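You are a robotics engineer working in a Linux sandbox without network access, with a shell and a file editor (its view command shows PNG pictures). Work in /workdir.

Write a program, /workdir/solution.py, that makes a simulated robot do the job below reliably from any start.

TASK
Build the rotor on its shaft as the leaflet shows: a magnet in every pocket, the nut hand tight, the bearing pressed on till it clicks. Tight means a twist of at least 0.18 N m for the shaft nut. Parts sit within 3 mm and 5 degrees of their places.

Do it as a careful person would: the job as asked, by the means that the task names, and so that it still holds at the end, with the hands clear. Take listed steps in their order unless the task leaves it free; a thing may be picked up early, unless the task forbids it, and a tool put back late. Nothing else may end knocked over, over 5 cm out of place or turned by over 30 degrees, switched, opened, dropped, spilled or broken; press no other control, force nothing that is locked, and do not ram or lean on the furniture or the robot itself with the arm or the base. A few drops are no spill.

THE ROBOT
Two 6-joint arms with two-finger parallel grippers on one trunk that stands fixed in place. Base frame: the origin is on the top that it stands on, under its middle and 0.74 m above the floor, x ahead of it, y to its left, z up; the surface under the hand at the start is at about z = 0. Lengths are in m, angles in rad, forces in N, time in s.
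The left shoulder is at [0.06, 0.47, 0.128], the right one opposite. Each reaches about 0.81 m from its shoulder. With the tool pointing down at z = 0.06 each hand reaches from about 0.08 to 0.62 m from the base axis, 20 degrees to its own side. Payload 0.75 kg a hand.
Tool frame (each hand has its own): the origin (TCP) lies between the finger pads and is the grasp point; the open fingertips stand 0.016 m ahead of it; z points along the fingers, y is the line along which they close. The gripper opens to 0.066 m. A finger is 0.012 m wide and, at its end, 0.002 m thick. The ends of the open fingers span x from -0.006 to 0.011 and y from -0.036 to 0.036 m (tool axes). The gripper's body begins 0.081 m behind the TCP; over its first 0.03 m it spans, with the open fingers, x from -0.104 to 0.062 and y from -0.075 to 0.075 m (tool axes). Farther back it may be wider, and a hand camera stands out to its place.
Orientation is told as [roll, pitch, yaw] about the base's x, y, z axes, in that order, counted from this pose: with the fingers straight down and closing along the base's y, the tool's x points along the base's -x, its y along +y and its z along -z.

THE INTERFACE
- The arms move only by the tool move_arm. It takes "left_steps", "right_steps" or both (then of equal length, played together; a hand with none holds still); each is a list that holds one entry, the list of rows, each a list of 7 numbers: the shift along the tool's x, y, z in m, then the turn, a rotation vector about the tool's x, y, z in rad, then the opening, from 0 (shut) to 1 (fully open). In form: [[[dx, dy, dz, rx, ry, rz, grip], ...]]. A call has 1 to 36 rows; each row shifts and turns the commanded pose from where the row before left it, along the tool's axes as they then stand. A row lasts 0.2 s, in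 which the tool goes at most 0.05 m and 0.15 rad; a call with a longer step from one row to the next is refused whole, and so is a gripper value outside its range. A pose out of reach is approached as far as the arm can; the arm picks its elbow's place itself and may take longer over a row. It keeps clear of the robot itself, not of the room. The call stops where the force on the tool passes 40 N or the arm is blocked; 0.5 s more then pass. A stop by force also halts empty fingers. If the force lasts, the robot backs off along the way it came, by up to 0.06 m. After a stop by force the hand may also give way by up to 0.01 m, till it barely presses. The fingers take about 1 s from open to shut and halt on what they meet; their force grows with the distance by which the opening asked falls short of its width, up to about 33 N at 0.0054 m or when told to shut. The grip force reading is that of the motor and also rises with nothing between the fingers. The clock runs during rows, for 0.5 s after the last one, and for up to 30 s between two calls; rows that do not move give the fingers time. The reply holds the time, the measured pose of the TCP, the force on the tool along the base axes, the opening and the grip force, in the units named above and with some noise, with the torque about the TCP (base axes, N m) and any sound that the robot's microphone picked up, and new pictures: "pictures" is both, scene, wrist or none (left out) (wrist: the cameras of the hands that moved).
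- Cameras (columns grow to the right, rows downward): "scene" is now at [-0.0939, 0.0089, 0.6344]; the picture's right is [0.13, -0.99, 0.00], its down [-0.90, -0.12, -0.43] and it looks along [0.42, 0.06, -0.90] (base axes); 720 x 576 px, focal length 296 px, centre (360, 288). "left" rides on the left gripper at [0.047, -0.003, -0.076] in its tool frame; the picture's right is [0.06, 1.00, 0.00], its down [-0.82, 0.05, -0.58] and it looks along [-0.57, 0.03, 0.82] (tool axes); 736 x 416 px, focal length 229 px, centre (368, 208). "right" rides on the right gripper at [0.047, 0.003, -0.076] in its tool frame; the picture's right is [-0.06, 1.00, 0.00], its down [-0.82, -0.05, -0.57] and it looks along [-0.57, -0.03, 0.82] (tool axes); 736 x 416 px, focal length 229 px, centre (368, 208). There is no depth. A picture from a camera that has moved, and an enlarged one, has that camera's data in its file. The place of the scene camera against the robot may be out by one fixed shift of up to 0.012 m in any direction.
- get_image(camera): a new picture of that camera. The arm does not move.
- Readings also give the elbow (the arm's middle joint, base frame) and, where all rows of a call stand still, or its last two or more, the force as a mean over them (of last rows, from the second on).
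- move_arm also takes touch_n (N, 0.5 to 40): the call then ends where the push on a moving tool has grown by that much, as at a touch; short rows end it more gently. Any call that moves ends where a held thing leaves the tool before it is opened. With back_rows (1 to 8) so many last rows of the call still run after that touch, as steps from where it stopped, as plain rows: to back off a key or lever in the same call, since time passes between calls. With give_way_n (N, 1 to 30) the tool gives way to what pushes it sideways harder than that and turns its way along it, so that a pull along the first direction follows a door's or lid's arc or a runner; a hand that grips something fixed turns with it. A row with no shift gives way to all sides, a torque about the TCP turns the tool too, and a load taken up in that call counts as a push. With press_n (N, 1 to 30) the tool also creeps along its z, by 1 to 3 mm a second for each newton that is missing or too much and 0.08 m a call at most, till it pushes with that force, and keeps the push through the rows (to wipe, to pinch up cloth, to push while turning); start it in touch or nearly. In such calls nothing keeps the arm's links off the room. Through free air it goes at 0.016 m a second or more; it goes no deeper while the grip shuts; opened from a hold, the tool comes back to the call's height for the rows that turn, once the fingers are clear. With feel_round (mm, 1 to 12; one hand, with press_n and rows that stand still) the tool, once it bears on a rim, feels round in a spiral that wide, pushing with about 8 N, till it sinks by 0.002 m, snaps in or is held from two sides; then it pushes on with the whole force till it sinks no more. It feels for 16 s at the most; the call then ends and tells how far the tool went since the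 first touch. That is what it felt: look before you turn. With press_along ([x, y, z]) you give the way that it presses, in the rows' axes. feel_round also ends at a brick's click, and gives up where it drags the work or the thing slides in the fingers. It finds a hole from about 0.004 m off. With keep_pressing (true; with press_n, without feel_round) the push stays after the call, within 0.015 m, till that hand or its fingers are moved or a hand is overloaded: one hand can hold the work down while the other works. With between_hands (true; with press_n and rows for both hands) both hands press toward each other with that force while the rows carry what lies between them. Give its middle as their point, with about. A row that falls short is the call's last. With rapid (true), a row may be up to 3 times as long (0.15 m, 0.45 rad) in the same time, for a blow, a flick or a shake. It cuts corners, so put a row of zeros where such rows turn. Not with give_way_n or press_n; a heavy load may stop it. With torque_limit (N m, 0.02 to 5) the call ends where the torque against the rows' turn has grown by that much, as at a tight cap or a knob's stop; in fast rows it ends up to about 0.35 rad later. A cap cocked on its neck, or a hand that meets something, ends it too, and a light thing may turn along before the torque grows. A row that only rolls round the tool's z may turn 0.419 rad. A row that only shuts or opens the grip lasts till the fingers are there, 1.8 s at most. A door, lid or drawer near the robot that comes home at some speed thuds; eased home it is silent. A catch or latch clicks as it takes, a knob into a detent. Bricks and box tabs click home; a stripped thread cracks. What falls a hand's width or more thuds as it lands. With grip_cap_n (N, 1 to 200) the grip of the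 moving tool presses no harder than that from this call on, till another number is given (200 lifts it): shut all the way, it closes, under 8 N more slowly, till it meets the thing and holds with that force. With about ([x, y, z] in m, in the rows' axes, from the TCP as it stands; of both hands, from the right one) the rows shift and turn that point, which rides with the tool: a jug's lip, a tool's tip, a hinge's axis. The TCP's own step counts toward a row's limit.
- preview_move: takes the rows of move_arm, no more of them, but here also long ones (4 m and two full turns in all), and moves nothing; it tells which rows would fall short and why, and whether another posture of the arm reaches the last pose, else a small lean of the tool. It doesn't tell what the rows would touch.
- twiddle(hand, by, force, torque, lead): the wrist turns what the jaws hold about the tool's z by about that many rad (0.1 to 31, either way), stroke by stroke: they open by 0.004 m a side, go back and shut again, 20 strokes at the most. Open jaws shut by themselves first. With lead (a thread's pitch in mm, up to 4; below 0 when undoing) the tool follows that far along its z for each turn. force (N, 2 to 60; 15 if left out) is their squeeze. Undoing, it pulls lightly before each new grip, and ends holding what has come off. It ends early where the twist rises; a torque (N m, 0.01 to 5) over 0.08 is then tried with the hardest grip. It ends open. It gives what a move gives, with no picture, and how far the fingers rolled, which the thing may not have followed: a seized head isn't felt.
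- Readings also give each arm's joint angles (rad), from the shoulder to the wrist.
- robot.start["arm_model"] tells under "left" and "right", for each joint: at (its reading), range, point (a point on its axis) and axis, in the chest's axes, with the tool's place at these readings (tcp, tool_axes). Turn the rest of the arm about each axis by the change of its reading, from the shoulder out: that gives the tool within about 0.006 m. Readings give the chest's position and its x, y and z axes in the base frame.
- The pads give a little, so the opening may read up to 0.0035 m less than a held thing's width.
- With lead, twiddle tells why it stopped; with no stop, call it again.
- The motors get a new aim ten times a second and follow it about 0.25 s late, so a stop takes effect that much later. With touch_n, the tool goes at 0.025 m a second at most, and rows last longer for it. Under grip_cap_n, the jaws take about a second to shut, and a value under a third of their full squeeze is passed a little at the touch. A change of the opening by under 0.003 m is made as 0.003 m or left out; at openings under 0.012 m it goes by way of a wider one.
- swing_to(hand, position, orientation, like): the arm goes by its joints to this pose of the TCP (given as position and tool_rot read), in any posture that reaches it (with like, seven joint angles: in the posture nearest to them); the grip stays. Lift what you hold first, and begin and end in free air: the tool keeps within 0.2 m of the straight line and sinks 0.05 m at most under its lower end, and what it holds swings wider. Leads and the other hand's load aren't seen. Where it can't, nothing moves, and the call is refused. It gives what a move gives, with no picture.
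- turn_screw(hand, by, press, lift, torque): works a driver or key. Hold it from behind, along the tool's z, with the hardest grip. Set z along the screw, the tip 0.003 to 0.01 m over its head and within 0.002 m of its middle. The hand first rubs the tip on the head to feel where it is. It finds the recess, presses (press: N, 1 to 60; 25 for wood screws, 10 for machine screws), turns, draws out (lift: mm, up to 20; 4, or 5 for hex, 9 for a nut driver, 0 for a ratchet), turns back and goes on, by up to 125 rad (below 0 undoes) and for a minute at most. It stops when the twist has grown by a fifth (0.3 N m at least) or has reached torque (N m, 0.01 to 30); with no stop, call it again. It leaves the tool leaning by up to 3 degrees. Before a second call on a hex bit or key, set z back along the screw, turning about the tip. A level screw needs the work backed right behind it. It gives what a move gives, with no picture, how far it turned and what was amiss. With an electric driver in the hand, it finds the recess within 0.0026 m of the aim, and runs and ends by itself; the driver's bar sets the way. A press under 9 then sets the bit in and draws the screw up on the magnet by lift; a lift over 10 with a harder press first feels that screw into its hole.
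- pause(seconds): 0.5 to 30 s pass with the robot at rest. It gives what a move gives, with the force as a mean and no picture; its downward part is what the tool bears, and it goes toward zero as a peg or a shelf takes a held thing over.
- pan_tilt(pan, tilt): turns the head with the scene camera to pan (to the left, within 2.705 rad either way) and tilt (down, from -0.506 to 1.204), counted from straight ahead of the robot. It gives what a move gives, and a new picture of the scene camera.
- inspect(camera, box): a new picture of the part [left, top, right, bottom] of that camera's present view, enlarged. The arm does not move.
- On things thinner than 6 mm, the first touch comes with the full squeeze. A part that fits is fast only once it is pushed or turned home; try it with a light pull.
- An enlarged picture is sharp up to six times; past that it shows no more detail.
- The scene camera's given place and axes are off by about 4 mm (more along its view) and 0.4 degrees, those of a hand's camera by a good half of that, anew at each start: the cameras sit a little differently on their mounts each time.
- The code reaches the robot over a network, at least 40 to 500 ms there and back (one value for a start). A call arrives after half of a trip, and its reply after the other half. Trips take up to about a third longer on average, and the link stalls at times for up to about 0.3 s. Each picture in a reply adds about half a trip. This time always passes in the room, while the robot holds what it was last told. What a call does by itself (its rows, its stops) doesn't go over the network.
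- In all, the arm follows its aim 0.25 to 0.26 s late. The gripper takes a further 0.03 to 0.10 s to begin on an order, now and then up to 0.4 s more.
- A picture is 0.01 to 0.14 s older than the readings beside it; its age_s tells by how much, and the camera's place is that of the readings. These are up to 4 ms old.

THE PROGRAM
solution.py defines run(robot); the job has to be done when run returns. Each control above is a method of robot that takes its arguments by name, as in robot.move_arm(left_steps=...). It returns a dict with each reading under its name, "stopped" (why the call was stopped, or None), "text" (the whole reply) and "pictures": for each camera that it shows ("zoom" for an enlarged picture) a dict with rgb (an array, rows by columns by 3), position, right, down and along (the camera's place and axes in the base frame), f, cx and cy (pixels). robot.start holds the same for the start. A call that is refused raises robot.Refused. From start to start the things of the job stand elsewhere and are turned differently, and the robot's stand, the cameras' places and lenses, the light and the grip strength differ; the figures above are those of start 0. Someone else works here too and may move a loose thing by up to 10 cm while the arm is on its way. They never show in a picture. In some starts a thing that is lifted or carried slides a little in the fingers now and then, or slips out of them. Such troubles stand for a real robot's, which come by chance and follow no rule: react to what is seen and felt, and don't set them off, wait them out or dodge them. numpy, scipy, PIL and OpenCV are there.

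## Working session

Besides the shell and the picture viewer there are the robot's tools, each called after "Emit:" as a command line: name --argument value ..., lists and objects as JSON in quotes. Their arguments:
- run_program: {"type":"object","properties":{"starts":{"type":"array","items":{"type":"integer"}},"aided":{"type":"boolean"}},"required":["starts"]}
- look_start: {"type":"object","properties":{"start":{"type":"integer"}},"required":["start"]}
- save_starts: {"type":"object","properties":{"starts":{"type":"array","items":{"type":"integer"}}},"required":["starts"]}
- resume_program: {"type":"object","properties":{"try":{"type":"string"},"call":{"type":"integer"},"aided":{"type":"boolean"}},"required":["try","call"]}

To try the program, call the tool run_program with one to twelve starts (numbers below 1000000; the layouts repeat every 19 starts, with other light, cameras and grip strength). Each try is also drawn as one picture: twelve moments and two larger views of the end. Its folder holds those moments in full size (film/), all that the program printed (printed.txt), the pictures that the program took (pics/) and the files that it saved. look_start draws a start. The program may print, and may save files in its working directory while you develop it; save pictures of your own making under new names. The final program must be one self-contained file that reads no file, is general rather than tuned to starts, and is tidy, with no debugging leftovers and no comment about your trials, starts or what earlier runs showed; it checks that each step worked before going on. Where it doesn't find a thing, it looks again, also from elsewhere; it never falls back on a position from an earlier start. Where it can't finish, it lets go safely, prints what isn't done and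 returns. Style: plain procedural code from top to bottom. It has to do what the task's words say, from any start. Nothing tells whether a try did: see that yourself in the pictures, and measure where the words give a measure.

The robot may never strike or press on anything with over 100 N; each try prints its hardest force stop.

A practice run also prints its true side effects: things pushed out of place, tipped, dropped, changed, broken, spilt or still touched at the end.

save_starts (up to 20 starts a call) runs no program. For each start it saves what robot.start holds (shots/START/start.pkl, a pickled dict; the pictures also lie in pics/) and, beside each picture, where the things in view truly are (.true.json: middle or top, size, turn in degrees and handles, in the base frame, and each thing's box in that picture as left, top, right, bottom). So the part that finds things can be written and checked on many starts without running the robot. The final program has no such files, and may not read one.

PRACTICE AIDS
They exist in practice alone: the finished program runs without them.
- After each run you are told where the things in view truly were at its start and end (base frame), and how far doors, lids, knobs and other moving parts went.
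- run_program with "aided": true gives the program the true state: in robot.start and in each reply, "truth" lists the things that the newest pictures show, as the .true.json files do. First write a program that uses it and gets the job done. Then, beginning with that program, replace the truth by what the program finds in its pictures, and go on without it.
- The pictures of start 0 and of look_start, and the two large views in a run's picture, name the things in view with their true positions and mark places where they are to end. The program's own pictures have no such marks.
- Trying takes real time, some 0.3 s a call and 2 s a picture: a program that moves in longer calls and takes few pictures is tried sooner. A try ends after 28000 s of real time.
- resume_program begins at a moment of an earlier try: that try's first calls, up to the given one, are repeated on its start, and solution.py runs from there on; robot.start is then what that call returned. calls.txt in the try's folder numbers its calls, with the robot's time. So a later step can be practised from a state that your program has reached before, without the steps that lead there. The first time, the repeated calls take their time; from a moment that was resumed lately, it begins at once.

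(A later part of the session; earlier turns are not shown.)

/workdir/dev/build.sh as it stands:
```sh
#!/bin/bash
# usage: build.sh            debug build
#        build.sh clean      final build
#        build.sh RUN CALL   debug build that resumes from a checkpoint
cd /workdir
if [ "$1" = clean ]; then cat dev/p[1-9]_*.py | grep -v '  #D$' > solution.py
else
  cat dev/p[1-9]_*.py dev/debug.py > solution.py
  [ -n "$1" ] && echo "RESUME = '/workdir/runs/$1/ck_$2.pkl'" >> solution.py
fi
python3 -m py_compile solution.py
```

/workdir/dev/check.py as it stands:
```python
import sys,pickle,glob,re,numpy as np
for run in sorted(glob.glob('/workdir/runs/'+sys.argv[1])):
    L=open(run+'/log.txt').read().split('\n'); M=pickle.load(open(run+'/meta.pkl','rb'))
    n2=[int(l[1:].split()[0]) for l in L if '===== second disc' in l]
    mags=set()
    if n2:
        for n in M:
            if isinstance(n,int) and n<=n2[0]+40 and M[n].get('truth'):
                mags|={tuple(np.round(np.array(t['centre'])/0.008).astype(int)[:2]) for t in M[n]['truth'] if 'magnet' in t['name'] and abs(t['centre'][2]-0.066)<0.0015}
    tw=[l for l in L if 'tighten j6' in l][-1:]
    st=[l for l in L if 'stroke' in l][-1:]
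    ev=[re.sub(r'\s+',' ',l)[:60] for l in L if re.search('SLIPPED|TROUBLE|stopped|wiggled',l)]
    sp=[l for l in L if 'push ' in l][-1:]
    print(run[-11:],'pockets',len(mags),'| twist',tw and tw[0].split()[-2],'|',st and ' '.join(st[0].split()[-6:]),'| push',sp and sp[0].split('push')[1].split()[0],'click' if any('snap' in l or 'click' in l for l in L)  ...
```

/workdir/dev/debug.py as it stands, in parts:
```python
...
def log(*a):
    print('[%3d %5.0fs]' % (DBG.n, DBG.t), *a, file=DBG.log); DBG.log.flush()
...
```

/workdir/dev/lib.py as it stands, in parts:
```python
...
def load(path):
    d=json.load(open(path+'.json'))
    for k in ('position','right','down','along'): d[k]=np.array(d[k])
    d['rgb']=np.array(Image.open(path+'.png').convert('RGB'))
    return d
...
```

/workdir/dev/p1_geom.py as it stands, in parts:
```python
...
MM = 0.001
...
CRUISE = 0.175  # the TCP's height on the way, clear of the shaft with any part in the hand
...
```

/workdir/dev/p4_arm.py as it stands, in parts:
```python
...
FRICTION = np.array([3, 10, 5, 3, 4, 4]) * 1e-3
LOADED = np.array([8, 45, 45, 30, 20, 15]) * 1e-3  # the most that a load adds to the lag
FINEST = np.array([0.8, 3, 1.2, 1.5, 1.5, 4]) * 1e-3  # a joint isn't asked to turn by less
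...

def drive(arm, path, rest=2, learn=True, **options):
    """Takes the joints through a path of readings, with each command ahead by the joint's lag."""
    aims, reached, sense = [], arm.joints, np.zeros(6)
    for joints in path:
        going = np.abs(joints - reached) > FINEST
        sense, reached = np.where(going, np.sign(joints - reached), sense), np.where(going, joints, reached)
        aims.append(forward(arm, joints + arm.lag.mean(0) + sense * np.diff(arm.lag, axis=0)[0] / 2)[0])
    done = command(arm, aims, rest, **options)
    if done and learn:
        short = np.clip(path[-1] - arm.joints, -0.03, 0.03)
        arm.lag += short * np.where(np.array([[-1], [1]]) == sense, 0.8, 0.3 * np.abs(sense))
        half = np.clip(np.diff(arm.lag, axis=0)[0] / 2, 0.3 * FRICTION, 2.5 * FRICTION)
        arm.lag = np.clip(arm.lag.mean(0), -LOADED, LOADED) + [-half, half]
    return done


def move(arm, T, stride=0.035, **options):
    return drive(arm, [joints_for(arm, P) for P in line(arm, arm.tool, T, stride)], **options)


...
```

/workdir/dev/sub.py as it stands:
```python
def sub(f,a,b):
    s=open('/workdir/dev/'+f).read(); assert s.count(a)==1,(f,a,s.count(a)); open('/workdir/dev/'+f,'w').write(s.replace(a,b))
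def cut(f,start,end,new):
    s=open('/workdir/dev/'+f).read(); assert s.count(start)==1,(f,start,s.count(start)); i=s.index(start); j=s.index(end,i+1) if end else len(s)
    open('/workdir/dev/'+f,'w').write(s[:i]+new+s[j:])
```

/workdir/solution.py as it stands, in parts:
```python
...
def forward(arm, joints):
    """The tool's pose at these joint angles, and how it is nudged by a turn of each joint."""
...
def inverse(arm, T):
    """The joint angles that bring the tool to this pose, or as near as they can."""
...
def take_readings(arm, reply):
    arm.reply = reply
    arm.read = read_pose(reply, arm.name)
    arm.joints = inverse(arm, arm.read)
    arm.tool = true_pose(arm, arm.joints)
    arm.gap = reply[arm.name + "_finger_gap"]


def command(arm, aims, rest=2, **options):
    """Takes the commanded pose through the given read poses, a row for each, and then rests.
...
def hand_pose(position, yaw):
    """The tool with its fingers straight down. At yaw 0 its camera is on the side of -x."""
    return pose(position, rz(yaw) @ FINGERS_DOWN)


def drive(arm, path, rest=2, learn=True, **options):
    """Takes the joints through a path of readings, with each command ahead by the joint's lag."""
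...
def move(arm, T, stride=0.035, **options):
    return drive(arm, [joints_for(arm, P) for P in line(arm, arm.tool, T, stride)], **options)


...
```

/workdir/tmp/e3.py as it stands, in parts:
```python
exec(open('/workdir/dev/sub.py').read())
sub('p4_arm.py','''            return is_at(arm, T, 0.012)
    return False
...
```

```bash
cd /workdir; python3 dev/check.py '037_*'; f(){ grep -E 'DROPPED|RECOVERED|fetch|put at|SLIPPED|FAILED|look_for|>>|new things|=====|Trouble' runs/037_start$1/log.txt | cut -c1-180; }; f 94 | sed -n '/magnet 4/,$p' | awk '/look_for/{n++; if(n>45) next} {print}'
```

```text
037_start84 pockets 6 | twist 0.35 | stroke 7 z 87.2 left 0.2 | push 14 click | slips 0 wig 10 looks 0 []
037_start85 pockets 6 | twist 0.33 | stroke 7 z 87.1 left 0.2 | push 14 click | slips 0 wig 6 looks 0 []
037_start86 pockets 7 | twist 0.36 | stroke 7 z 87.8 left 0.2 | push 18 click | slips 1 wig 4 looks 1 []
037_start87 pockets 8 | twist 0.38 | stroke 7 z 87.8 left 0.2 | push 14 click | slips 0 wig 9 looks 0 []
037_start88 pockets 7 | twist 0.35 | stroke 7 z 87.5 left 0.1 | push 14 click | slips 0 wig 8 looks 0 []
037_start89 pockets 6 | twist 0.36 | stroke 12 z 87.9 left 0.2 | push 14 click | slips 1 wig 7 looks 4 []
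037_start90 pockets 6 | twist 0.33 | stroke 7 z 88.1 left 0.2 | push 14 click | slips 0 wig 4 looks 0 []
037_start91 pockets 7 | twist 0.33 | stroke 7 z 87.9 left 0.2 | push 18 click | slips 0 wig 5 looks 4 []
037_start92 pockets 6 | twist 0.38 | stroke 7 z 87.4 left 0.1 | push 14 click | slips 0 wig 3 looks 0 []
037_start93 pockets 6 | twist 0.33 | stroke 7 z 87.8 left 0.2 | push 14 click | slips 0 wig 6 looks 0 []
037_start94 pockets 0 | twist [] | [] | push [] NOCLICK | slips 1 wig 2 looks 96 ["[1502  2736s] TROUBLE Trouble('the magnet is not to be seen where a hand can get it') Traceback (most recent call last):"]
037_start95 pockets 7 | twist 0.33 | stroke 7 z 86.4 left 0.2 | push 14 click | slips 3 wig 3 looks 9 []
[213   302s] ===== magnet 4 checkpoint 213
[230   324s]    >> move_arm ['heard: thud', 'stopped in row 6 (right hand): the held thing left the tool; the commanded pose is now the measured one']
[230   324s] SLIPPED [176.  -11.1 172.6 -83.6 179.7]
[242   341s] look_for magnet [162.36  -8.85  81.7 ] 0.025 0.25 [175.1  11.4  81.8 -98.8  44.3] [166.   6.  93.] TRUE [168 -10  66] 61.0
[249   352s] new things [[151.0, 20.0, 0.0], [175.0, -64.0, 0.0], [263.0, 33.0, 0.0], [113.0, 211.0, 0.0]] near [176.02 -11.06 172.6 ] []
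[258   368s] look_for magnet [176.02 -11.06   0.  ] 0.025 0.16 [184.3 -12.3   1.   37.   17.5] [188.  -9.  16.] TRUE [168 -10  66] 61.0
[269   394s] look_for magnet [151.19  19.69   0.  ] 0.025 0.19 [111.1  45.5  14.1  87.4  86.3] [127.  46.  15.] TRUE [132 -11  66] -58.0
[279   412s] look_for magnet [174.66 -64.46   0.  ] 0.025 0.82 [ 181.5  -76.6   -0.  -159.4    0.3] [182. -77.  16.] TRUE [169 -67  16] -70.0
[279   412s] fetch right 0.040 [184.8 -85.2  21.6 -69.4 140. ] 17.2 True [   0.     0.     0.  -159.4    0.3]
[299   452s] put at [293.3 -40.9  21.3 109.9 139.9] [296.1 -48.    0.   20.6   0.3]
[359   545s] ===== magnet 5 checkpoint 359
[388   600s] look_for magnet [ 135.21 -249.27    0.  ] 0.025 0.67 [ 135.1 -250.2    3.2  177.6    4.4] [ 134. -250.   19.] TRUE [ 122 -240   20] -90.0
[388   600s] fetch right 0.036 [ 130.5 -249.5   29.5    0.   180. ] 30.1 True [  0.    0.    0.  177.6   4.4]
[395   619s] fetch right 0.035 [ 133.9 -253.1   29.5    0.   180. ] 19.2 True [  0.    0.    0.  177.6   4.4]
[403   637s] fetch right 0.030 [ 137.5 -249.8   29.5    0.   180. ] 30.1 True [  0.    0.    0.  177.6   4.4]
[410   650s] fetch right 0.029 [ 134.2 -246.1   29.5    0.   180. ] 19.2 True [  0.    0.    0.  177.6   4.4]
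[417   663s] fetch right -0.015 [ 139.2 -249.8   28.7  177.5  133. ] 30.1 False [  0.    0.    0.  177.6   4.4]
[427   682s] look_for magnet [ 134.01 -249.62    0.  ] 0.025 0.23 [ 147.5 -274.7   13.   -35.9   96.2] [ 132. -276.   11.] TRUE [ 122 -240   20] -90.0
[435   694s] new things [[159.0, -43.0, 0.0], [270.0, -477.0, 0.0], [150.0, 19.0, 0.0], [339.0, -482.0, 0.0], [263.0, 34.0, 0.0], [111.0, 63.0, 0.0], [114.0, 211.0, 0.0]] near [ 13
[444   710s] look_for magnet [ 134.01 -249.62    0.  ] 0.025 0.22 [ 150.3 -274.7   12.8  -36.2   96.3] [ 134. -276.   11.] TRUE [ 122 -240   20] -90.0
[454   729s] look_for magnet [158.84 -43.41   0.  ] 0.025 0.13 [ 151.4  -57.2   13.6 -155.9   74. ] [136. -58.  18.] TRUE [150 -21  66] 1.0
[465   758s] look_for magnet [ 269.95 -476.53    0.  ] 0.025 0.02 [ 233.8 -504.7    2.7   29.9   90. ] [ 248. -497.    3.] TRUE [ 178 -240   20] -90.0
[475   782s] look_for magnet [150.    19.27   0.  ] 0.025 0.28 [123.6  41.6  16.2 -67.7   1.4] [123.  42.  32.] TRUE [100  74   3] -83.0 tilt 90
[485   805s] look_for magnet [ 338.58 -481.76    0.  ] 0.025 0.02 [ 335.  -501.6    3.   -10.     0. ] [ 335. -502.   19.] TRUE [ 178 -240   20] -90.0
[495   826s] look_for magnet [263.46  34.29   0.  ] 0.025 0.07 [ 254.4   44.9    2.5 -171.4   90.2] [239.  43.   2.] TRUE [100  74   3] -83.0 tilt 90
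[505   848s] look_for magnet [110.79  63.3    0.  ] 0.025 0.77 [98.2 64.   2.9  4.5 90.5] [114.  66.   3.] TRUE [100  74   3] -83.0 tilt 90
[505   848s] fetch right 0.008 [113.2  74.4  16.4   0.  180. ] 39.0 False [   0.     0.     0.  -172.    89.5]
[542   910s] look_for magnet [114.14  65.76   0.  ] 0.025 0.37 [130.   67.1   2.9   0.1  89.4] [114.  65.   3.] TRUE [100  74   3] -83.0 tilt 90
[550   921s] new things [[111.0, 63.0, 0.0], [150.0, 19.0, 0.0], [159.0, -44.0, 0.0], [114.0, 211.0, 0.0], [263.0, 35.0, 0.0], [269.0, -475.0, 0.0], [338.0, -480.0, 0.0]] near [114
[559   938s] look_for magnet [114.14  65.76   0.  ] 0.025 0.36 [130.1  67.2   2.8   0.4  89.4] [114.  65.   3.] TRUE [100  74   3] -83.0 tilt 90
[569   957s] look_for magnet [150.    18.67   0.  ] 0.025 0.19 [110.7  43.4   8.   92.1  89. ] [127.  44.   8.] TRUE [100  74   3] -83.0 tilt 90
[579   974s] look_for magnet [158.89 -43.6    0.  ] 0.025 0.18 [166.6 -66.4  20.9 -91.2  89.9] [151. -66.  21.] TRUE [150 -21  66] 1.0
[590   998s] look_for magnet [113.5  211.42   0.  ] 0.025 0.19 [109.8 217.6   8.5 179.7  88.8] [110. 234.   9.] TRUE [100  74   3] -83.0 tilt 90
[600  1016s] look_for magnet [263.46  34.88   0.  ] 0.025 0.14 [226.   17.7  14.8 -12.5  61.6] [236.   8.  22.] TRUE [100  74   3] -83.0 tilt 90
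[611  1048s] look_for magnet [ 268.66 -474.66    0.  ] 0.025 0.02 [ 243.5 -496.3    3.   140.     0. ] [ 243. -496.   19.] TRUE [ 178 -240   20] -90.0
[622  1072s] look_for magnet [130.35 133.43   0.  ] 0.025 0.25 [ 153.2  147.5    7.2 -134.4   53.5] [149. 160.  17.] TRUE [100  74   3] -83.0 tilt 90
[632  1092s] look_for magnet [128.83 229.8    0.  ] 0.025 0.32 [112.1 248.4   4.3 145.7  85.5] [128. 248.   6.] TRUE [100  74   3] -83.0 tilt 90
[643  1116s] look_for magnet [ 135.73 -149.28    0.  ] 0.025 0.31 [ 160.7 -123.2   16.5 -150.6   71.7] [ 146. -125.   21.] TRUE [ 122 -240   20] -90.0
[653  1133s] look_for magnet [ 191.73 -149.57    0.  ] 0.025 0.26 [ 172.9 -120.2    7.9  158.1   87.9] [ 189. -121.    8.] TRUE [ 178 -240   20] -90.0
[664  1159s] look_for magnet [ 135.47 -199.28    0.  ] 0.025 0.11 [ 131.8 -198.2    2.   179.4    2.9] [ 131. -198.   18.] TRUE [ 122 -240   20] -90.0
[674  1181s] look_for magnet [ 191.47 -199.57    0.  ] 0.025 0.05 [ 187.1 -201.7    0.    -0.5   21.2] [ 193. -200.   15.] TRUE [ 178 -240   20] -90.0
[683  1198s] look_for magnet [162.36  -8.85  81.7 ] 0.025 0.32 [ 175.1   11.2   81.6 -106.    60.9] [162.   8.  89.] TRUE [168 -10  66] 60.0
[693  1219s] look_for magnet [120.  80.   0.] 0.08 0.26 [ 128.8   66.7    2.  -171.    89.5] [113.  65.   2.] TRUE [100  74   3] -83.0 tilt 90
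[704  1238s] look_for magnet [120. -80.   0.] 0.08 0.33 [ 158.2 -118.5    8.6 -179.8   89.8] [ 142. -118.    9.] TRUE [150 -21  66] 1.0
[704  1238s] fetch right 0.001 [113.1  73.9  16.    0.  180. ] 39.1 False [ 0.   0.   0.   0.1 89.4]
[742  1295s] look_for magnet [114.13  65.26   0.  ] 0.025 0.29 [95.7 61.  10.8  4.8 88.1] [112.  63.  11.] TRUE [100  74   3] -83.0 tilt 90
[750  1306s] new things [[111.0, 63.0, 0.0], [150.0, 19.0, 0.0], [159.0, -43.0, 0.0], [114.0, 211.0, 0.0], [263.0, 35.0, 0.0], [268.0, -475.0, 0.0], [339.0, -478.0, 0.0]] near [114
[759  1323s] look_for magnet [114.13  65.26   0.  ] 0.025 0.33 [ 100.7   63.5    3.4 -177.9   26.1] [107.  67.  18.] TRUE [100  74   3] -83.0 tilt 90
[769  1341s] look_for magnet [149.55  18.84   0.  ] 0.025 0.25 [142.8  46.7  15.8 -85.   91. ] [127.  46.  15.] TRUE [100  74   3] -83.0 tilt 90
[779  1359s] look_for magnet [159.02 -43.43   0.  ] 0.025 0.19 [168.9 -65.7  20.1 -93.5  89.5] [153. -66.  20.] TRUE [150 -21  66] 1.0
[790  1383s] look_for magnet [114.18 211.26   0.  ] 0.025 0.23 [114.2 228.5   5.1   0.1   5.2] [114. 227.  21.] TRUE [100  74   3] -83.0 tilt 90
[800  1403s] look_for magnet [262.62  34.56   0.  ] 0.025 0.18 [224.6  36.3  13.1  -6.9  51.5] [232.  26.  23.] TRUE [100  74   3] -83.0 tilt 90
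[811  1433s] look_for magnet [ 268.3  -474.97    0.  ] 0.025 0.02 [ 232.8 -506.4    2.5   30.    90. ] [ 247. -498.    3.] TRUE [ 178 -240   20] -90.0
[822  1458s] look_for magnet [130.35 133.43   0.  ] 0.025 0.23 [ 153.6  146.1    6.3 -136.7   55.4] [149. 159.  15.] TRUE [100  74   3] -83.0 tilt 90
[832  1476s] look_for magnet [274.08  40.01   0.  ] 0.025 0.03 [249.6  44.3  11.5  10.   18.2] [246.  41.  27.] TRUE [100  74   3] -83.0 tilt 90
[842  1500s] look_for magnet [128.83 229.8    0.  ] 0.025 0.36 [ 144.3  247.9    5.  -150.1   92.3] [128. 248.   4.] TRUE [100  74   3] -83.0 tilt 90
[853  1524s] look_for magnet [ 135.73 -149.28    0.  ] 0.025 0.27 [ 160.7 -123.1   16.4 -151.6   75. ] [ 145. -124.   21.] TRUE [ 122 -240   20] -90.0
[863  1541s] look_for magnet [ 191.73 -149.57    0.  ] 0.025 0.29 [ 175.6 -128.5   22.8  157.8   96.4] [ 191. -128.   21.] TRUE [ 178 -240   20] -90.0
[874  1568s] look_for magnet [ 135.47 -199.28    0.  ] 0.025 0.11 [ 120.7 -213.6    2.2  165.1   38.5] [ 123. -204.   15.] TRUE [ 122 -240   20] -90.0
[885  1591s] look_for magnet [ 191.47 -199.57    0.  ] 0.025 0.07 [ 196.8 -199.5    4.6 -167.     0.9] [ 197. -199.   21.] TRUE [ 178 -240   20] -90.0
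[894  1609s] look_for magnet [162.36  -8.85  81.7 ] 0.025 0.32 [ 176.8   12.3   79.6 -110.4   69.2] [162.  10.  85.] TRUE [168 -10  66] 60.0
[904  1630s] look_for magnet [120.  80.   0.] 0.08 0.16 [ 128.1   66.5    0.4 -170.1   89. ] [112.  64.   1.] TRUE [100  74   3] -83.0 tilt 90
[946  1701s] fetch left 0.012 [128.2 167.7  16.5   0.  180. ] 44.1 False [   0.     0.     0.  -177.7   89.2]
[985  1758s] new things [[115.0, 211.0, 0.0], [111.0, 63.0, 0.0], [150.0, 19.0, 0.0], [263.0, 34.0, 0.0], [159.0, -44.0, 0.0], [272.0, -478.0, 0.0]] near [128.09 171.22   2.78] []
[1097  1995s] fetch right 0.001 [113.9  76.5  21.3   0.  180. ] 40.0 False [   0.     0.     0.  -164.3   69.8]
[1144  2067s] new things [[110.0, 63.0, 0.0], [150.0, 19.0, 0.0], [159.0, -44.0, 0.0], [114.0, 211.0, 0.0], [263.0, 34.0, 0.0], [269.0, -473.0, 0.0], [339.0, -477.0, 0.0]] near [11
[1502  2736s] TROUBLE Trouble('the magnet is not to be seen where a hand can get it') Traceback (most recent call last):
    raise Trouble("the %s is not to be seen where a hand can get it" % part.name)
<run_path>.Trouble: the magnet is not to be seen where a hand can get it
```

```bash
cd /workdir; sed -n '/\[299   452s\] put at/,/\[427 /p' runs/037_start94/log.txt | grep -v locate | cut -c1-190; grep calib runs/037_start94/log.txt | cut -c1-170
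```

```text
[299   452s] put at [293.3 -40.9  21.3 109.9 139.9] [296.1 -48.    0.   20.6   0.3]
[309   476s]    touch z 31.9 [ 0.4 -1.1  1.6 -0.4 -0.4 -0.6] F [0.93, 3.79, -0.62] gap 3.9
[310   477s]    touch z 26.1 [ 0.2 -1.8 -1.2 -0.3 -0.4 -0.6] F [0.74, 2.61, 0.05] gap 3.9
[311   479s]    touch z 22.4 [ 0.9  2.  -1.9  0.2 -0.2 -0.4] F [-0.97, -4.58, 0.1] gap 3.9
[312   480s]    touch z 19.9 [-0.5 -1.3 -1.4 -0.4 -0.2 -0.6] F [1.4, 6.08, -0.6] gap 3.9
[313   481s]    touch z 21.6 [-0.5 -0.1  3.3 -0.1 -0.1 -0.4] F [-0.45, -2.5, 0.02] gap 3.9
[314   483s]    touch z 19.6 [-0.2  0.1  4.3 -0.4 -0.9 -0.4] F [-2.42, -3.76, 10.94] gap 3.9
[321   499s] lying magnet 0.88 [296.7 -45.4   0.8  19.9   0.1] TRUE [283 -35  16] 110.0
[328   505s] lying magnet 0.88 [297.  -45.7   1.   20.2   0.1] TRUE [283 -35  16] 110.0
[329   507s]    glide z 49.7 [ 2.9  5.7  3.3  1.6 -1.1 -0. ] F [-0.33, -0.39, 0.7] gap 28.9
[330   508s]    glide z 42.6 [ 2.6  5.2  1.2  1.4 -1.   0. ] F [0.19, 0.1, 0.82] gap 28.9
[331   509s]    glide z 35.3 [ 1.6  5.1 -1.1  1.2 -0.3 -0.3] F [-0.3, -0.68, 0.47] gap 28.9
[332   510s]    glide z 31.8 [ 4.1  4.1  0.5  1.3 -1.2 -0.2] F [0.64, 1.01, 0.42] gap 28.9
[336   515s]    settled z 33.8 [ 3.5  6.5  2.5  1.8 -1.  -0.3] F [-0.66, -1.54, -0.45] gap 28.9
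[337   516s]    shut z 34.0 [ 3.5  6.8  2.7  1.8 -1.  -0.2] F [-0.22, -0.65, 1.09] gap 16.0
[338   516s] held magnet 0.83 0.82 [ 0.1  0.4  0.4  0.1  0.1 -0.3] in hand [-2.86  0.42 33.14] at [295.2 -40.4   0.8  20.5   0.3] TRUE [281 -30  16] 111.0 tilt 1
[343   524s] held magnet 0.75 0.83 [-0.2  0.1  2.5 -0.   0.3 -0.1] in hand [-3.04  0.51 35.65] at [185.4  12.   95.4  29.2   2.8] TRUE [171  21 110] 119.0 tilt 4
[344   524s] stack 0.91 [ 163.2   -8.8   50.1 -178.5    0. ] TRUE [150   0  66] -89.0
[345   525s]    glide z 126.2 [ 1.5  8.5 -0.9  2.5 -0.6 -0.6] F [0.4, 2.0, 0.23] gap 16.0
[346   526s]    glide z 125.9 [ 2.5  7.7  2.7  2.4 -0.5 -0.6] F [-0.04, -0.53, -0.46] gap 16.0
[347   528s]    glide z 120.1 [ 2.6  8.   0.7  2.2 -0.5 -0.2] F [0.07, 0.48, 0.77] gap 16.0
[351   532s]    over z 120.9 [ 2.7  7.7  1.4  2.4 -0.8 -0.6] F [0.04, 1.12, 0.34] gap 16.0
[352   534s]    lower 80.1 z 118.3 [ 2.3  9.6  2.5  2.8 -0.4 -0.3] F [0.63, 1.03, 5.45] gap 16.0
[353   536s]    lower 77.6 z 115.7 [ 3.   9.1  2.4  2.8 -0.8 -0.7] F [1.66, 2.84, 0.24] gap 16.0
[354   538s]    lower 75.0 z 110.9 [ 3.3  9.5  0.2  2.5 -0.3 -0.6] F [1.33, 1.88, 1.59] gap 16.0
[355   540s]    lower 71.2 z 107.6 [ 3.4  9.3  0.7  2.7 -0.5 -0.4] F [2.38, 3.95, 0.64] gap 16.0
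[355   540s] reached 71.9
[359   545s] stack 0.98 [ 163.2   -9.7   49.6 -179.9    0. ] TRUE [150   0  66] -90.0
[359   545s] pocket 94 94 0.00 0.15 24
[359   545s] ===== magnet 5 checkpoint 359
[363   551s] lying magnet 0.68 [ 135.9 -242.7    3.9   94.6    0. ] TRUE [ 122 -240   20] -90.0
[372   565s] lying magnet 1.00 [ 133.7 -248.5    2.5    1.2    0. ] TRUE [ 122 -240   20] -90.0
[373   568s]    glide z 53.3 [ 0.6 19.5  1.3  5.  -1.4 -1.2] F [0.06, 2.78, 1.46] gap 28.7
[374   570s]    glide z 53.0 [ 1.5 23.2  5.8  6.1 -1.2 -1.5] F [-1.4, -0.23, 20.03] gap 28.2
[388   600s] look_for magnet [ 135.21 -249.27    0.  ] 0.025 0.67 [ 135.1 -250.2    3.2  177.6    4.4] [ 134. -250.   19.] TRUE [ 122 -240   20] -90.0
[388   600s] fetch right 0.036 [ 130.5 -249.5   29.5    0.   180. ] 30.1 True [  0.    0.    0.  177.6   4.4]
[395   619s] fetch right 0.035 [ 133.9 -253.1   29.5    0.   180. ] 19.2 True [  0.    0.    0.  177.6   4.4]
[403   637s] fetch right 0.030 [ 137.5 -249.8   29.5    0.   180. ] 30.1 True [  0.    0.    0.  177.6   4.4]
[410   650s] fetch right 0.029 [ 134.2 -246.1   29.5    0.   180. ] 19.2 True [  0.    0.    0.  177.6   4.4]
[417   663s] fetch right -0.015 [ 139.2 -249.8   28.7  177.5  133. ] 30.1 False [  0.    0.    0.  177.6   4.4]
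[427   682s] look_for magnet [ 134.01 -249.62    0.  ] 0.025 0.23 [ 147.5 -274.7   13.   -35.9   96.2] [ 132. -276.   11.] TRUE [ 122 -240   20] -90.0
[ 11    15s] calib right miss [-6.11 24.54 -1.55  1.21 -3.4   1.67] offsets [-3.64 -1.2   1.08  2.91  2.14 -2.09] [ 3.36 -4.06  0.06]
[ 13    18s] calib right miss [-0.41 -2.42  0.66 -0.07 -0.   -0.1 ] offsets [-1.46 -0.95  0.71  2.96  2.22  0.06] [17.87 -8.74 -0.45]
[ 15    22s] calib right miss [ 0.85  0.23  0.   -0.02 -0.2  -0.05] offsets [-1.26 -0.53  0.25  3.01  2.24  0.23] [ 18.86 -11.38   0.02]
[ 17    24s] calib right miss [ 0.66  0.34 -0.13 -0.15 -0.18 -0.1 ] offsets [-1.44 -0.62  0.53  3.04  2.    0.03] [ 17.93 -10.87   0.83]
[ 22    33s] calib left miss [-12.5   -6.04  -0.56  -1.97  -1.22   2.04] offsets [-2.01  0.95 -1.76  0.57  2.95  4.08] [ 6.64 -6.31  0.3 ]
[ 24    37s] calib left miss [-0.35  1.18  0.66  0.01 -0.01 -0.03] offsets [-0.61  0.43 -1.04  0.61  2.78  2.65] [17.46 -6.58 -0.14]
[ 26    40s] calib left miss [ 0.01 -1.62  0.    0.02 -0.12 -0.03] offsets [ 0.09  0.27 -0.61  0.66  2.46  1.94] [22.62 -5.76  0.97]
[ 28    43s] calib left miss [ 1.   -1.12  0.47  0.02 -0.06  0.06] offsets [-0.17 -0.08  0.18  0.64  2.01  2.21] [21.11 -7.94  2.43]
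```

```bash
cd /workdir; python3 - <<'E'
import pickle,numpy as np
np.set_printoptions(precision=0,suppress=True,linewidth=200)
M=pickle.load(open('/workdir/runs/037_start94/meta.pkl','rb'))
for d in M['drives']:
    if 276<=d['n']<=380 and (d['rows']>3 or d['n']%4==0): print(d['n'],d['arm'][0],d['rows'],'goal',d['goal']*1000,'aim-q1',(d['aim']-d['q1'])*1000,'lag',d['lag'].mean(0)*1000,d['done'])
E
sed -n '/\[279   412s\] fetch/,/\[309 /p' runs/037_start94/log.txt | cut -c1-200 | head -30
```

```text
276 r 9 goal [1348.  136. 1584.  -53. 1388. -250.] aim-q1 [  0. -12.   3.  -3.   1.   0.] lag [ 1.  2.  1. -1.  1.  4.] True
277 r 4 goal [1348.  195. 1746.  -53. 1168. -250.] aim-q1 [ 2. 10.  4. -3. -2.  5.] lag [ 2.  0.  2. -1.  1.  5.] True
280 r 6 goal [1347.  127. 1479.  -52. 1506. -249.] aim-q1 [ -1.  -8. -15.  -3.  10.   8.] lag [ 2. -1.  2. -1. -0.  5.] True
281 r 31 goal [ 999. -180. 1994.  624.  962. 1901.] aim-q1 [  6. -11.   5. -13. -11.  22.] lag [ 2. -1.  2. -1. -0.  5.] True
282 r 9 goal [ 999.   69. 2271. 1008.  612. 1353.] aim-q1 [  3.  12.  -1. -18.  -4.  16.] lag [ 5. -0.  3. -9. -5. 11.] True
284 r 1 goal [1000.   67. 2272. 1006.  609. 1356.] aim-q1 [  0.   0.  -6. -14. -13.  20.] lag [  2.   0.  -3. -14.  -3.  13.] True
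287 r 4 goal [1049.  169. 2244. 1116.  548. 1266.] aim-q1 [  3.   9.  -6.  -6. -12.  10.] lag [  2.   0.  -3. -13.  -9.  13.] True
292 r 2 goal [1084.  235. 2222. 1196.  511. 1203.] aim-q1 [  2.   8.  -6. -14.  -9.  11.] lag [  2.  -2.  -2. -10.  -7.  13.] True
300 r 11 goal [1093. -103. 1914.  599.  908. 1981.] aim-q1 [  4. -11. -10. -18.  -3.  21.] lag [  2.  -3.  -3. -13.  -8.  15.] True
302 r 42 goal [1303.  789.  575. -599. 2256. -920.] aim-q1 [  7.  49. -74. -49.  65. -86.] lag [  2.  -3.  -3. -13.  -8.  15.] True
303 r 9 goal [1301. 1033.  641. -502. 1982. -746.] aim-q1 [  8. -18.  59. -11.   2. -27.] lag [  4.  14. -20. -29.   9.  -1.] True
304 r 4 goal [1301. 1049.  669. -493. 1942. -725.] aim-q1 [ 10. -41.  48. -11.  13. -32.] lag [  4.  -3.  -3. -24.  11. -15.] True
308 r 1 goal [1300. 1055.  659. -493. 1949. -723.] aim-q1 [  7. -22.  64. -11.   3. -21.] lag [  7. -21.  34. -18.  18. -15.] True
312 r 1 goal [1301. 1063.  684. -489. 1917. -712.] aim-q1 [ 10. -46.  59. -10.   7. -25.] lag [  7. -21.  44. -18.  18. -15.] True
317 r 13 goal [1306.  882.  606. -565. 2151. -817.] aim-q1 [  9.   4. -43. -33.  52. -60.] lag [  7. -21.  44. -18.  18. -15.] True
319 r 23 goal [ 1134.   460.   990.   -54.  1657. -2387.] aim-q1 [  7.  28. -77. -10.  85. -24.] lag [  6.  -5.  27. -22.  20. -15.] True
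320 r 7 goal [ 1134.   508.  1367.   -54.  1232. -2386.] aim-q1 [  7.  14. -13.  -3.  60. -27.] lag [  8.  12.  11. -20.  20. -15.] True
324 r 1 goal [ 1136.   536.  1393.   -54.  1173. -2379.] aim-q1 [  6.   2. -10. -14.  61. -21.] lag [  6.  10.  -6. -15.  20. -15.] True
332 r 1 goal [ 1135.   568.  1419.   -55.  1118. -2385.] aim-q1 [  5.   3.  -6. -10.  60. -22.] lag [  4.   1. -11. -12.  20. -15.] True
336 r 1 goal [ 1134.   567.  1421.   -55.  1115. -2386.] aim-q1 [  4.   3. -13.  -6.  56. -19.] lag [  4.   1. -14.  -6.  20. -14.] True
339 r 4 goal [ 1135.   536.  1386.   -55.  1184. -2385.] aim-q1 [  4. -10. -31.  -5.  70. -26.] lag [  4.   1. -10.  -6.  20. -14.] True
340 r 7 goal [ 1135.   454.  1117.   -56.  1515. -2383.] aim-q1 [  5.  26. -83.  -7.  91. -19.] lag [  4.  -1. -20.  -6.  20. -15.] True
341 r 4 goal [ 1385.   474.  1085.   -57.  1516. -2294.] aim-q1 [  2.  44. -72.   9.  88. -27.] lag [  4.  -1. -20.  -6.  20. -15.] True
348 r 1 goal [ 1382.   494.  1239.   -53.  1343. -2323.] aim-q1 [  5.  -9. -21.  14.  63. -25.] lag [  3.  11. -38.  13.  20. -15.] True
352 r 4 goal [ 1382.   498.  1244.   -53.  1335. -2325.] aim-q1 [  5.  25. -17.  14.  73. -28.] lag [  4.  10. -31.  15.  20. -15.] True
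353 r 4 goal [ 1382.   499.  1250.   -53.  1328. -2325.] aim-q1 [  7.  13. -21.  15.  76. -26.] lag [  4.  10. -31.  15.  20. -15.] True
354 r 4 goal [ 1382.   501.  1256.   -53.  1320. -2325.] aim-q1 [  8.  20. -16.  13.  72. -30.] lag [  4.  10. -31.  15.  20. -15.] True
355 r 4 goal [ 1382.   504.  1265.   -53.  1309. -2325.] aim-q1 [  9.   9. -20.  10.  76. -28.] lag [  4.  10. -31.  15.  20. -15.] True
356 r 1 goal [ 1379.   505.  1262.   -52.  1263. -2321.] aim-q1 [  3.  10. -29.  17.  59. -29.] lag [  4.  10. -31.  15.  20. -15.] True
358 r 5 goal [ 1380.   485.  1155.   -51.  1346. -2308.] aim-q1 [  3.   2. -49.  13.  74. -26.] lag [  4.  10. -31.  15.  20. -15.] True
360 r 2 goal [ 1381.   476.  1090.   -49.  1379. -2297.] aim-q1 [  2.   7. -60.  18.  76. -26.] lag [  4.  13. -36.  15.  20. -15.] True
361 r 9 goal [ 1368.  -374.  2130.   -54.  1353. -1795.] aim-q1 [-24.  13. -63.  17. 110. -48.] lag [  4.  13. -36.  15.  20. -15.] True
362 r 5 goal [ 1368.  -239.  2373.   -54.   975. -1794.] aim-q1 [-21. -14. -32.  18. 113. -61.] lag [ -8.  20. -45.  14.  20. -15.] True
364 r 6 goal [ 1374.  -347.  2109.   -58.  1277. -1752.] aim-q1 [-18.  15. -79.  17. 107. -47.] lag [ -8.   4. -40.  14.  20. -15.] True
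365 r 13 goal [1362. -337. 2099.  -53. 1347. -315.] aim-q1 [-22.  18. -70.  14. 106. -48.] lag [ -8.   4. -40.  14.  20. -15.] True
366 r 6 goal [1362. -187. 2352.  -53.  944. -315.] aim-q1 [-18. -14. -26.  14. 108. -60.] lag [ -8.  13. -45.  13.  20. -15.] True
368 r 1 goal [1362. -168. 2374.  -53.  897. -315.] aim-q1 [-18. -35. -24.  18. 112. -60.] lag [ -8. -11. -38.  15.  20. -15.] True
373 r 13 goal [ 1375.  -185.  2413.   -54.   880. -1813.] aim-q1 [-20. -34. -24.  25. 118. -72.] lag [ -8. -21. -36.  18.  20. -15.] True
377 r 10 goal [ 1396.  -342.  2202.   -60.  1051. -1726.] aim-q1 [-23.   7. -73.  36. 112. -67.] lag [ -8. -22. -33.  23.  20. -15.] True
380 r 52 goal [1487. -346. 1989.  -52. 1465. 1985.] aim-q1 [-29.  40. -85.  26. 106. -50.] lag [ -8.  -6. -45.  30.  20. -15.] True
[279   412s] fetch right 0.040 [184.8 -85.2  21.6 -69.4 140. ] 17.2 True [   0.     0.     0.  -159.4    0.3]
[286   434s] again 0.76 [ 1.8  1.3 -1.5 -0.5 -1.  -0.2] TRUE [169 -67  16] -70.0
[288   436s] again 0.80 [-0.2 -0.6  0.5 -0.9  0.2 -0.9] TRUE [169 -67  16] -70.0
[290   439s]    touch z 28.3 [ 0.2  0.1  0.7 -0.   0.  -0.3] F [-0.46, -0.92, 0.8] gap 16.7
[291   440s]    touch z 25.5 [-0.3 -0.1  0.2  0.1  0.  -0.1] F [-0.55, -1.23, 1.06] gap 16.7
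[292   442s]    touch z 22.9 [-0.4  0.3 -0.1  0.1  0.  -0.1] F [-0.36, -1.64, 0.75] gap 16.7
[293   443s]    touch z 20.9 [-0.4  0.3  0.2  0.1  0.  -0.3] F [-0.66, -1.89, 0.96] gap 16.7
[294   445s]    touch z 19.5 [ 0.2 -0.6  1.2  0.1 -0.3  0.2] F [-1.52, -7.44, 5.67] gap 16.2
[296   447s]    shut z 20.4 [-0.5  1.7 -0.3  0.2 -0.3  0.3] F [0.06, 0.07, -0.14] gap 3.9
[297   449s]    lift z 25.2 [-0.4 -0.3 -0.2 -0.5  0.2  0. ] F [-0.01, 0.36, -1.84] gap 3.9
[298   450s]    lift z 29.2 [-0.1  0.  -0.2  0.  -0.   0.1] F [0.64, 1.32, -1.61] gap 3.9
[299   452s] put at [293.3 -40.9  21.3 109.9 139.9] [296.1 -48.    0.   20.6   0.3]
[309   476s]    touch z 31.9 [ 0.4 -1.1  1.6 -0.4 -0.4 -0.6] F [0.93, 3.79, -0.62] gap 3.9
```

```bash
cd /workdir; dev/build.sh; cat >> solution.py <<'E'
def prepare(job): pass
def build(job):
    arm = job.arms[1]
    print(arm.limits.T)
    def err(tag):
        r = arm.reply
        print(tag, ((inverse(arm, arm.aim) - arm.joints) * 1000).round(), [l for l in r['text'].split('\n') if not l.startswith(('time_s', 'left_', 'right_', 'chest', 'head', 'truth'))], r['time_s'])
    def probe(tag):
        q = arm.joints.copy(); es = []
        for s in (1, -1):
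            command(arm, [forward(arm, q - s * 0.06)[0]]); command(arm, [forward(arm, q)[0]], rest=3); es.append(inverse(arm, arm.aim) - arm.joints)
        print(tag, 'mean', (np.mean(es, 0) * 1000).round())
    T = hand_pose((0.3, -0.25, 0.22), 0.3)
    move(arm, T); probe('before')
    q = arm.joints.copy()
    for j5 in (2.0, 2.1, 2.15, 2.2, 2.3):
        p = q.copy(); p[4] = j5; p[2] -= 0.3; p[1] -= 0.1
        drive(arm, list(np.linspace(arm.joints, p, 10)[1:]), learn=False); err('j5 %.2f %.3f' % (j5, arm.joints[4]))
    drive(arm, list(np.linspace(arm.joints, q, 10)[1:]), learn=False); probe('desync')
    for k in range(2):
        r = arm.reply; target = arm.read.copy()
        take_readings(arm, arm.robot.swing_to(hand=arm.name, position=r[arm.name + '_position'], orientation=r[arm.name + '_tool_rot'], like=r[arm.name + '_joint angles']))
        arm.aim = target; err('swung'); probe('after')
E
```

```text
(no output)
```

Emit:
run_program --starts '[94]' --aided true

```text
start 94: the program ran to its end; ended at 42 s after 25 calls; force stops 0; side effects: none; picture: runs/038_start94/film.png
truly, at the start (base frame, m): lamination stack middle [0.262, 0.049, 0.016], turned 82.0 degrees; brass end disc middle [0.117, 0.142, 0.017], turned -106.0 degrees; brass end disc middle [0.115, 0.238, 0.017], turned -40.0 degrees; magnet blank middle [0.122, -0.14, 0.02], turned -90.0 degrees; magnet blank middle [0.122, -0.19, 0.02], turned -90.0 degrees; magnet blank middle [0.122, -0.24, 0.02], turned -90.0 degrees; magnet blank middle [0.178, -0.14, 0.02], turned -90.0 degrees; magnet blank middle [0.178, -0.19, 0.02], turned -90.0 degrees; magnet blank middle [0.178, -0.24, 0.02], turned -90.0 degrees; shaft nut middle [-0.024, -0.243, 0.005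], turned -52.0 degrees; rotor bearing middle [0.277, -0.251, 0.005], turned 83.0 degrees; clipboard middle [0.415, 0.46, 0.009], turned -95.0 degrees; rotor leaflet middle [0.472, 0.019, 0.133], turned -100.0 degrees
truly, at the end (base frame, m): lamination stack middle [0.262, 0.049, 0.016], turned 82.0 degrees; brass end disc middle [0.117, 0.142, 0.017], turned -106.0 degrees; brass end disc middle [0.115, 0.238, 0.017], turned -40.0 degrees; magnet blank middle [0.122, -0.14, 0.02], turned -90.0 degrees; magnet blank middle [0.122, -0.19, 0.02], turned -90.0 degrees; magnet blank middle [0.122, -0.24, 0.02], turned -90.0 degrees; magnet blank middle [0.178, -0.14, 0.02], turned -90.0 degrees; magnet blank middle [0.178, -0.19, 0.02], turned -90.0 degrees; magnet blank middle [0.178, -0.24, 0.02], turned -90.0 degrees; shaft nut middle [-0.024, -0.243, 0.005], turned -52.0 degrees; rotor bearing middle [0.277, -0.251, 0.005], turned 83.0 degrees; clipboard middle [0.415, 0.46, 0.009], turned -95.0 degrees; rotor leaflet middle [0.472, 0.019, 0.133], turned -100.0 degrees
[[-3.05 -1.82  0.03 -3.05 -1.83 -3.05]
 [ 3.05  1.22  3.11  3.05  2.2   3.05]]
before mean [-1. -4.  1.  5. -1.  0.]
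j5 2.00 2.001 [ -2.  -7. -10.  -2.   4.  -3.] ["right joints allow a turn about the tool's z of: [2.618, -3.491]"] 10.5
j5 2.10 2.098 [-4.  5. -5. -0.  7. -5.] ["right joints allow a turn about the tool's z of: [2.618, -3.491]"] 13.3
j5 2.15 2.151 [-1. -4.  2. -1.  4. -4.] ["right joints allow a turn about the tool's z of: [2.618, -3.491]"] 16.1
j5 2.20 2.192 [-0. -4. -3. -2. 13.  0.] ["right joints allow a turn about the tool's z of: [0.0, 0.0]"] 18.8
j5 2.30 2.191 [-0. -2.  0. -1.  1. -0.] ['right hand out of reach, approached as far as the arm can: row 3 (row 3: joint 5 at its end (1 is at the shoulder); short by 0.004 m and 0.017 rad)', "right joints allow a turn about the tool's z of: [2.618, -3.491]"] 20.0
desync mean [ -0.   5. -10.   1.  -2.   1.]
swung [ 1. -2. -1.  0.  2. -0.] [] 29.5
after mean [ -2. -13.  -9.  -1.   1.  -1.]
swung [ 0. -3. -1.  1.  1. -1.] [] 36.2
after mean [  0. -10.  -9.   1.   1.  -1.]
```

```bash
cd /workdir; python3 - <<'E'
import pickle,numpy as np,glob
np.set_printoptions(precision=0,suppress=True,linewidth=200)
L=np.array([8,45,45,30,20,15])*1e-3
for f in sorted(glob.glob('/workdir/runs/03[467]_*/meta.pkl')):
    M=pickle.load(open(f,'rb')); D=M['drives']
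    lag=np.array([d['lag'].mean(0) for d in D]); sat=(np.abs(lag)>0.98*L)
    free=[d for d in D if d['rows']>8 and d['learn'] and d['done']]
    e=np.array([np.abs(d['aim']-d['q1']) for d in free])
    print(f[14:25],len(D),'sat',sat.sum(0),'free 95%',np.percentile(e,95,axis=0)*1000,'max',e.max(0)*1000)
E
```

```text
034_start19 752 sat [25  0  0  0  0 34] free 95% [16. 24. 25. 16. 17. 20.] max [24. 37. 40. 23. 24. 37.]
034_start20 514 sat [1 0 0 0 0 0] free 95% [12. 19. 17. 14. 11. 11.] max [13. 20. 20. 19. 13. 14.]
034_start28 663 sat [10  0  0  0  0  4] free 95% [10. 22. 23. 15. 11. 13.] max [24. 31. 25. 19. 14. 19.]
034_start30 443 sat [5 0 0 0 0 1] free 95% [16. 19. 21. 14. 12. 18.] max [17. 21. 26. 14. 17. 24.]
034_start62 462 sat [ 3  0  0  0  0 14] free 95% [15. 26. 17. 17. 11. 17.] max [17. 30. 22. 20. 14. 22.]
034_start63 495 sat [ 1  0  0  0  0 31] free 95% [12. 22. 22. 17. 13. 17.] max [22. 22. 27. 18. 14. 26.]
034_start64 430 sat [0 0 0 0 3 1] free 95% [11. 22. 29. 15. 12. 12.] max [20. 34. 41. 18. 22. 21.]
034_start65 418 sat [2 0 0 0 0 3] free 95% [14. 22. 25. 18. 15. 13.] max [15. 29. 26. 19. 16. 18.]
034_start66 432 sat [ 2  0  0  0  0 17] free 95% [16. 23. 22. 19. 14. 23.] max [18. 30. 24. 22. 22. 26.]
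034_start67 423 sat [ 2  0  0  0  0 32] free 95% [13. 31. 21. 18.  9. 16.] max [15. 34. 26. 19. 10. 23.]
034_start68 438 sat [ 1  0  0  0  0 32] free 95% [20. 23. 24. 17. 19. 27.] max [21. 31. 41. 19. 23. 39.]
034_start69 554 sat [ 5  0  0  0  0 16] free 95% [20. 23. 27. 22. 12. 22.] max [29. 33. 45. 24. 18. 24.]
036_start70 242 sat [15  0  0  0  0  0] free 95% [10. 26. 22. 18. 10. 13.] max [13. 38. 25. 19. 14. 19.]
036_start74 283 sat [4 0 0 0 1 2] free 95% [14. 19. 23. 17. 13. 19.] max [18. 20. 35. 24. 20. 22.]
036_start75 347 sat [43  0  0  0  0 21] free 95% [11. 27. 17. 20.  9. 13.] max [13. 35. 22. 24. 13. 17.]
036_start76 440 sat [29  0  0  6  0 37] free 95% [14. 22. 20. 18. 11. 20.] max [19. 31. 25. 23. 16. 24.]
036_start77 383 sat [24  0  0  3  0 17] free 95% [17. 25. 23. 23. 14. 24.] max [27. 29. 25. 39. 21. 37.]
036_start78 231 sat [1 0 0 0 0 0] free 95% [ 8. 31. 18. 16. 12. 14.] max [12. 37. 31. 20. 14. 19.]
036_start80 207 sat [3 0 0 0 0 0] free 95% [ 8. 29. 23. 14. 12. 13.] max [ 8. 41. 52. 16. 29. 16.]
036_start81 251 sat [6 0 0 0 0 4] free 95% [16. 19. 18. 20. 11. 20.] max [20. 20. 22. 21. 18. 22.]
036_start82 219 sat [3 0 0 0 0 0] free 95% [14. 19. 19. 17. 11. 20.] max [27. 21. 23. 20. 15. 28.]
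036_start83 350 sat [3 0 0 0 0 7] free 95% [12. 18. 20. 16. 12. 16.] max [19. 29. 29. 23. 18. 28.]
037_start84 454 sat [4 0 0 0 0 5] free 95% [16. 21. 22. 20. 10. 18.] max [17. 29. 25. 20. 14. 26.]
037_start85 446 sat [6 0 0 0 0 0] free 95% [21. 19. 27. 19. 12. 29.] max [24. 23. 30. 20. 14. 36.]
037_start86 430 sat [2 0 0 0 0 1] free 95% [12. 31. 21. 16.  7. 13.] max [14. 34. 22. 16. 10. 20.]
037_start87 445 sat [2 0 0 0 0 6] free 95% [13. 23. 18. 17. 12. 21.] max [15. 32. 23. 19. 12. 26.]
037_start88 453 sat [0 0 0 0 0 0] free 95% [12. 30. 26. 19. 11. 14.] max [32. 35. 32. 21. 12. 22.]
037_start89 507 sat [ 7  0  0  0  0 54] free 95% [15. 30. 32. 18. 15. 29.] max [23. 45. 50. 19. 28. 47.]
037_start90 410 sat [ 0  0  0  0  0 24] free 95% [ 9. 32. 28. 21. 11. 26.] max [13. 33. 28. 24. 12. 30.]
037_start91 499 sat [5 0 0 0 0 0] free 95% [14. 33. 19. 20. 14. 23.] max [27. 51. 21. 23. 22. 46.]
037_start92 418 sat [6 0 0 0 0 1] free 95% [20. 19. 19. 17.  9. 15.] max [24. 24. 33. 21. 10. 23.]
037_start93 453 sat [3 0 0 0 0 0] free 95% [20. 24. 20. 17. 11. 16.] max [26. 24. 30. 21. 14. 23.]
037_start94 981 sat [266   4 240 106 484 456] free 95% [ 68.  65. 130.  72. 110.  67.] max [ 74.  72. 136.  98. 121. 124.]
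037_start95 585 sat [33  0  0  0  0 34] free 95% [13. 21. 18. 14. 10. 30.] max [20. 31. 21. 21. 13. 36.]
```

```bash
cd /workdir; python3 - <<'E'
exec(open('/workdir/dev/sub.py').read())
cut('p4_arm.py','def drive(','def move(','''def learn_lag(arm, goal, sense):
    """Learns from how far the joints, last turned in this sense, have stayed short of the goal. A joint that
    trails in free air by more than any lag explains shows that the commanded pose is not where it was thought."""
    arm.lag += np.clip(goal - arm.joints, -0.03, 0.03) * np.where(np.array([[-1], [1]]) == sense, 0.8, 0.3 * np.abs(sense))
    half = np.clip(np.diff(arm.lag, axis=0)[0] / 2, 0.3 * FRICTION, 2.5 * FRICTION)
    arm.lag = np.clip(arm.lag.mean(0), -LOADED, LOADED) + [-half, half]
    trail = inverse(arm, arm.aim) - arm.joints
    lost = np.abs(trail) > LOADED + 3.5 * FRICTION
    if lost.any() and arm.tool[2, 3] > CRUISE - 0.02:
        log('RESYNC', arm.name, (trail / MM).round(), lost)  #D
        arm.aim = forward(arm, arm.joints + np.where(lost, sense * FRICTION, trail))[0]
        arm.lag = np.where(lost, [-FRICTION, FRICTION], arm.lag)


def drive(arm, path, rest=2, learn=True, **options):
    """Takes the joints through a path of readings, kept off their ends, with each command ahead by the joint's lag."""
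    path = np.clip(path, *(arm.limits + (0.06, -0.06)).T)
    aims, reached, sense = [], arm.joints, np.zeros(6)
    for joints in path:
        going = np.abs(joints - reached) > FINEST
        sense, reached = np.where(going, np.sign(joints - reached), sense), np.where(going, joints, reached)
        aims.append(forward(arm, joints + arm.lag.mean(0) + sense * np.diff(arm.lag, axis=0)[0] / 2)[0])
    done = command(arm, aims, rest, **options)
    if done and learn:
        learn_lag(arm, path[-1], sense)
    return done


''')
E
grep -n "drive(arm, path" dev/p8_mount.py; dev/build.sh
```

```text
10:    drive(arm, path, learn=False)
183:        free = drive(arm, path, learn=False, torque_limit=0.16) and twist(arm) < 0.12
```

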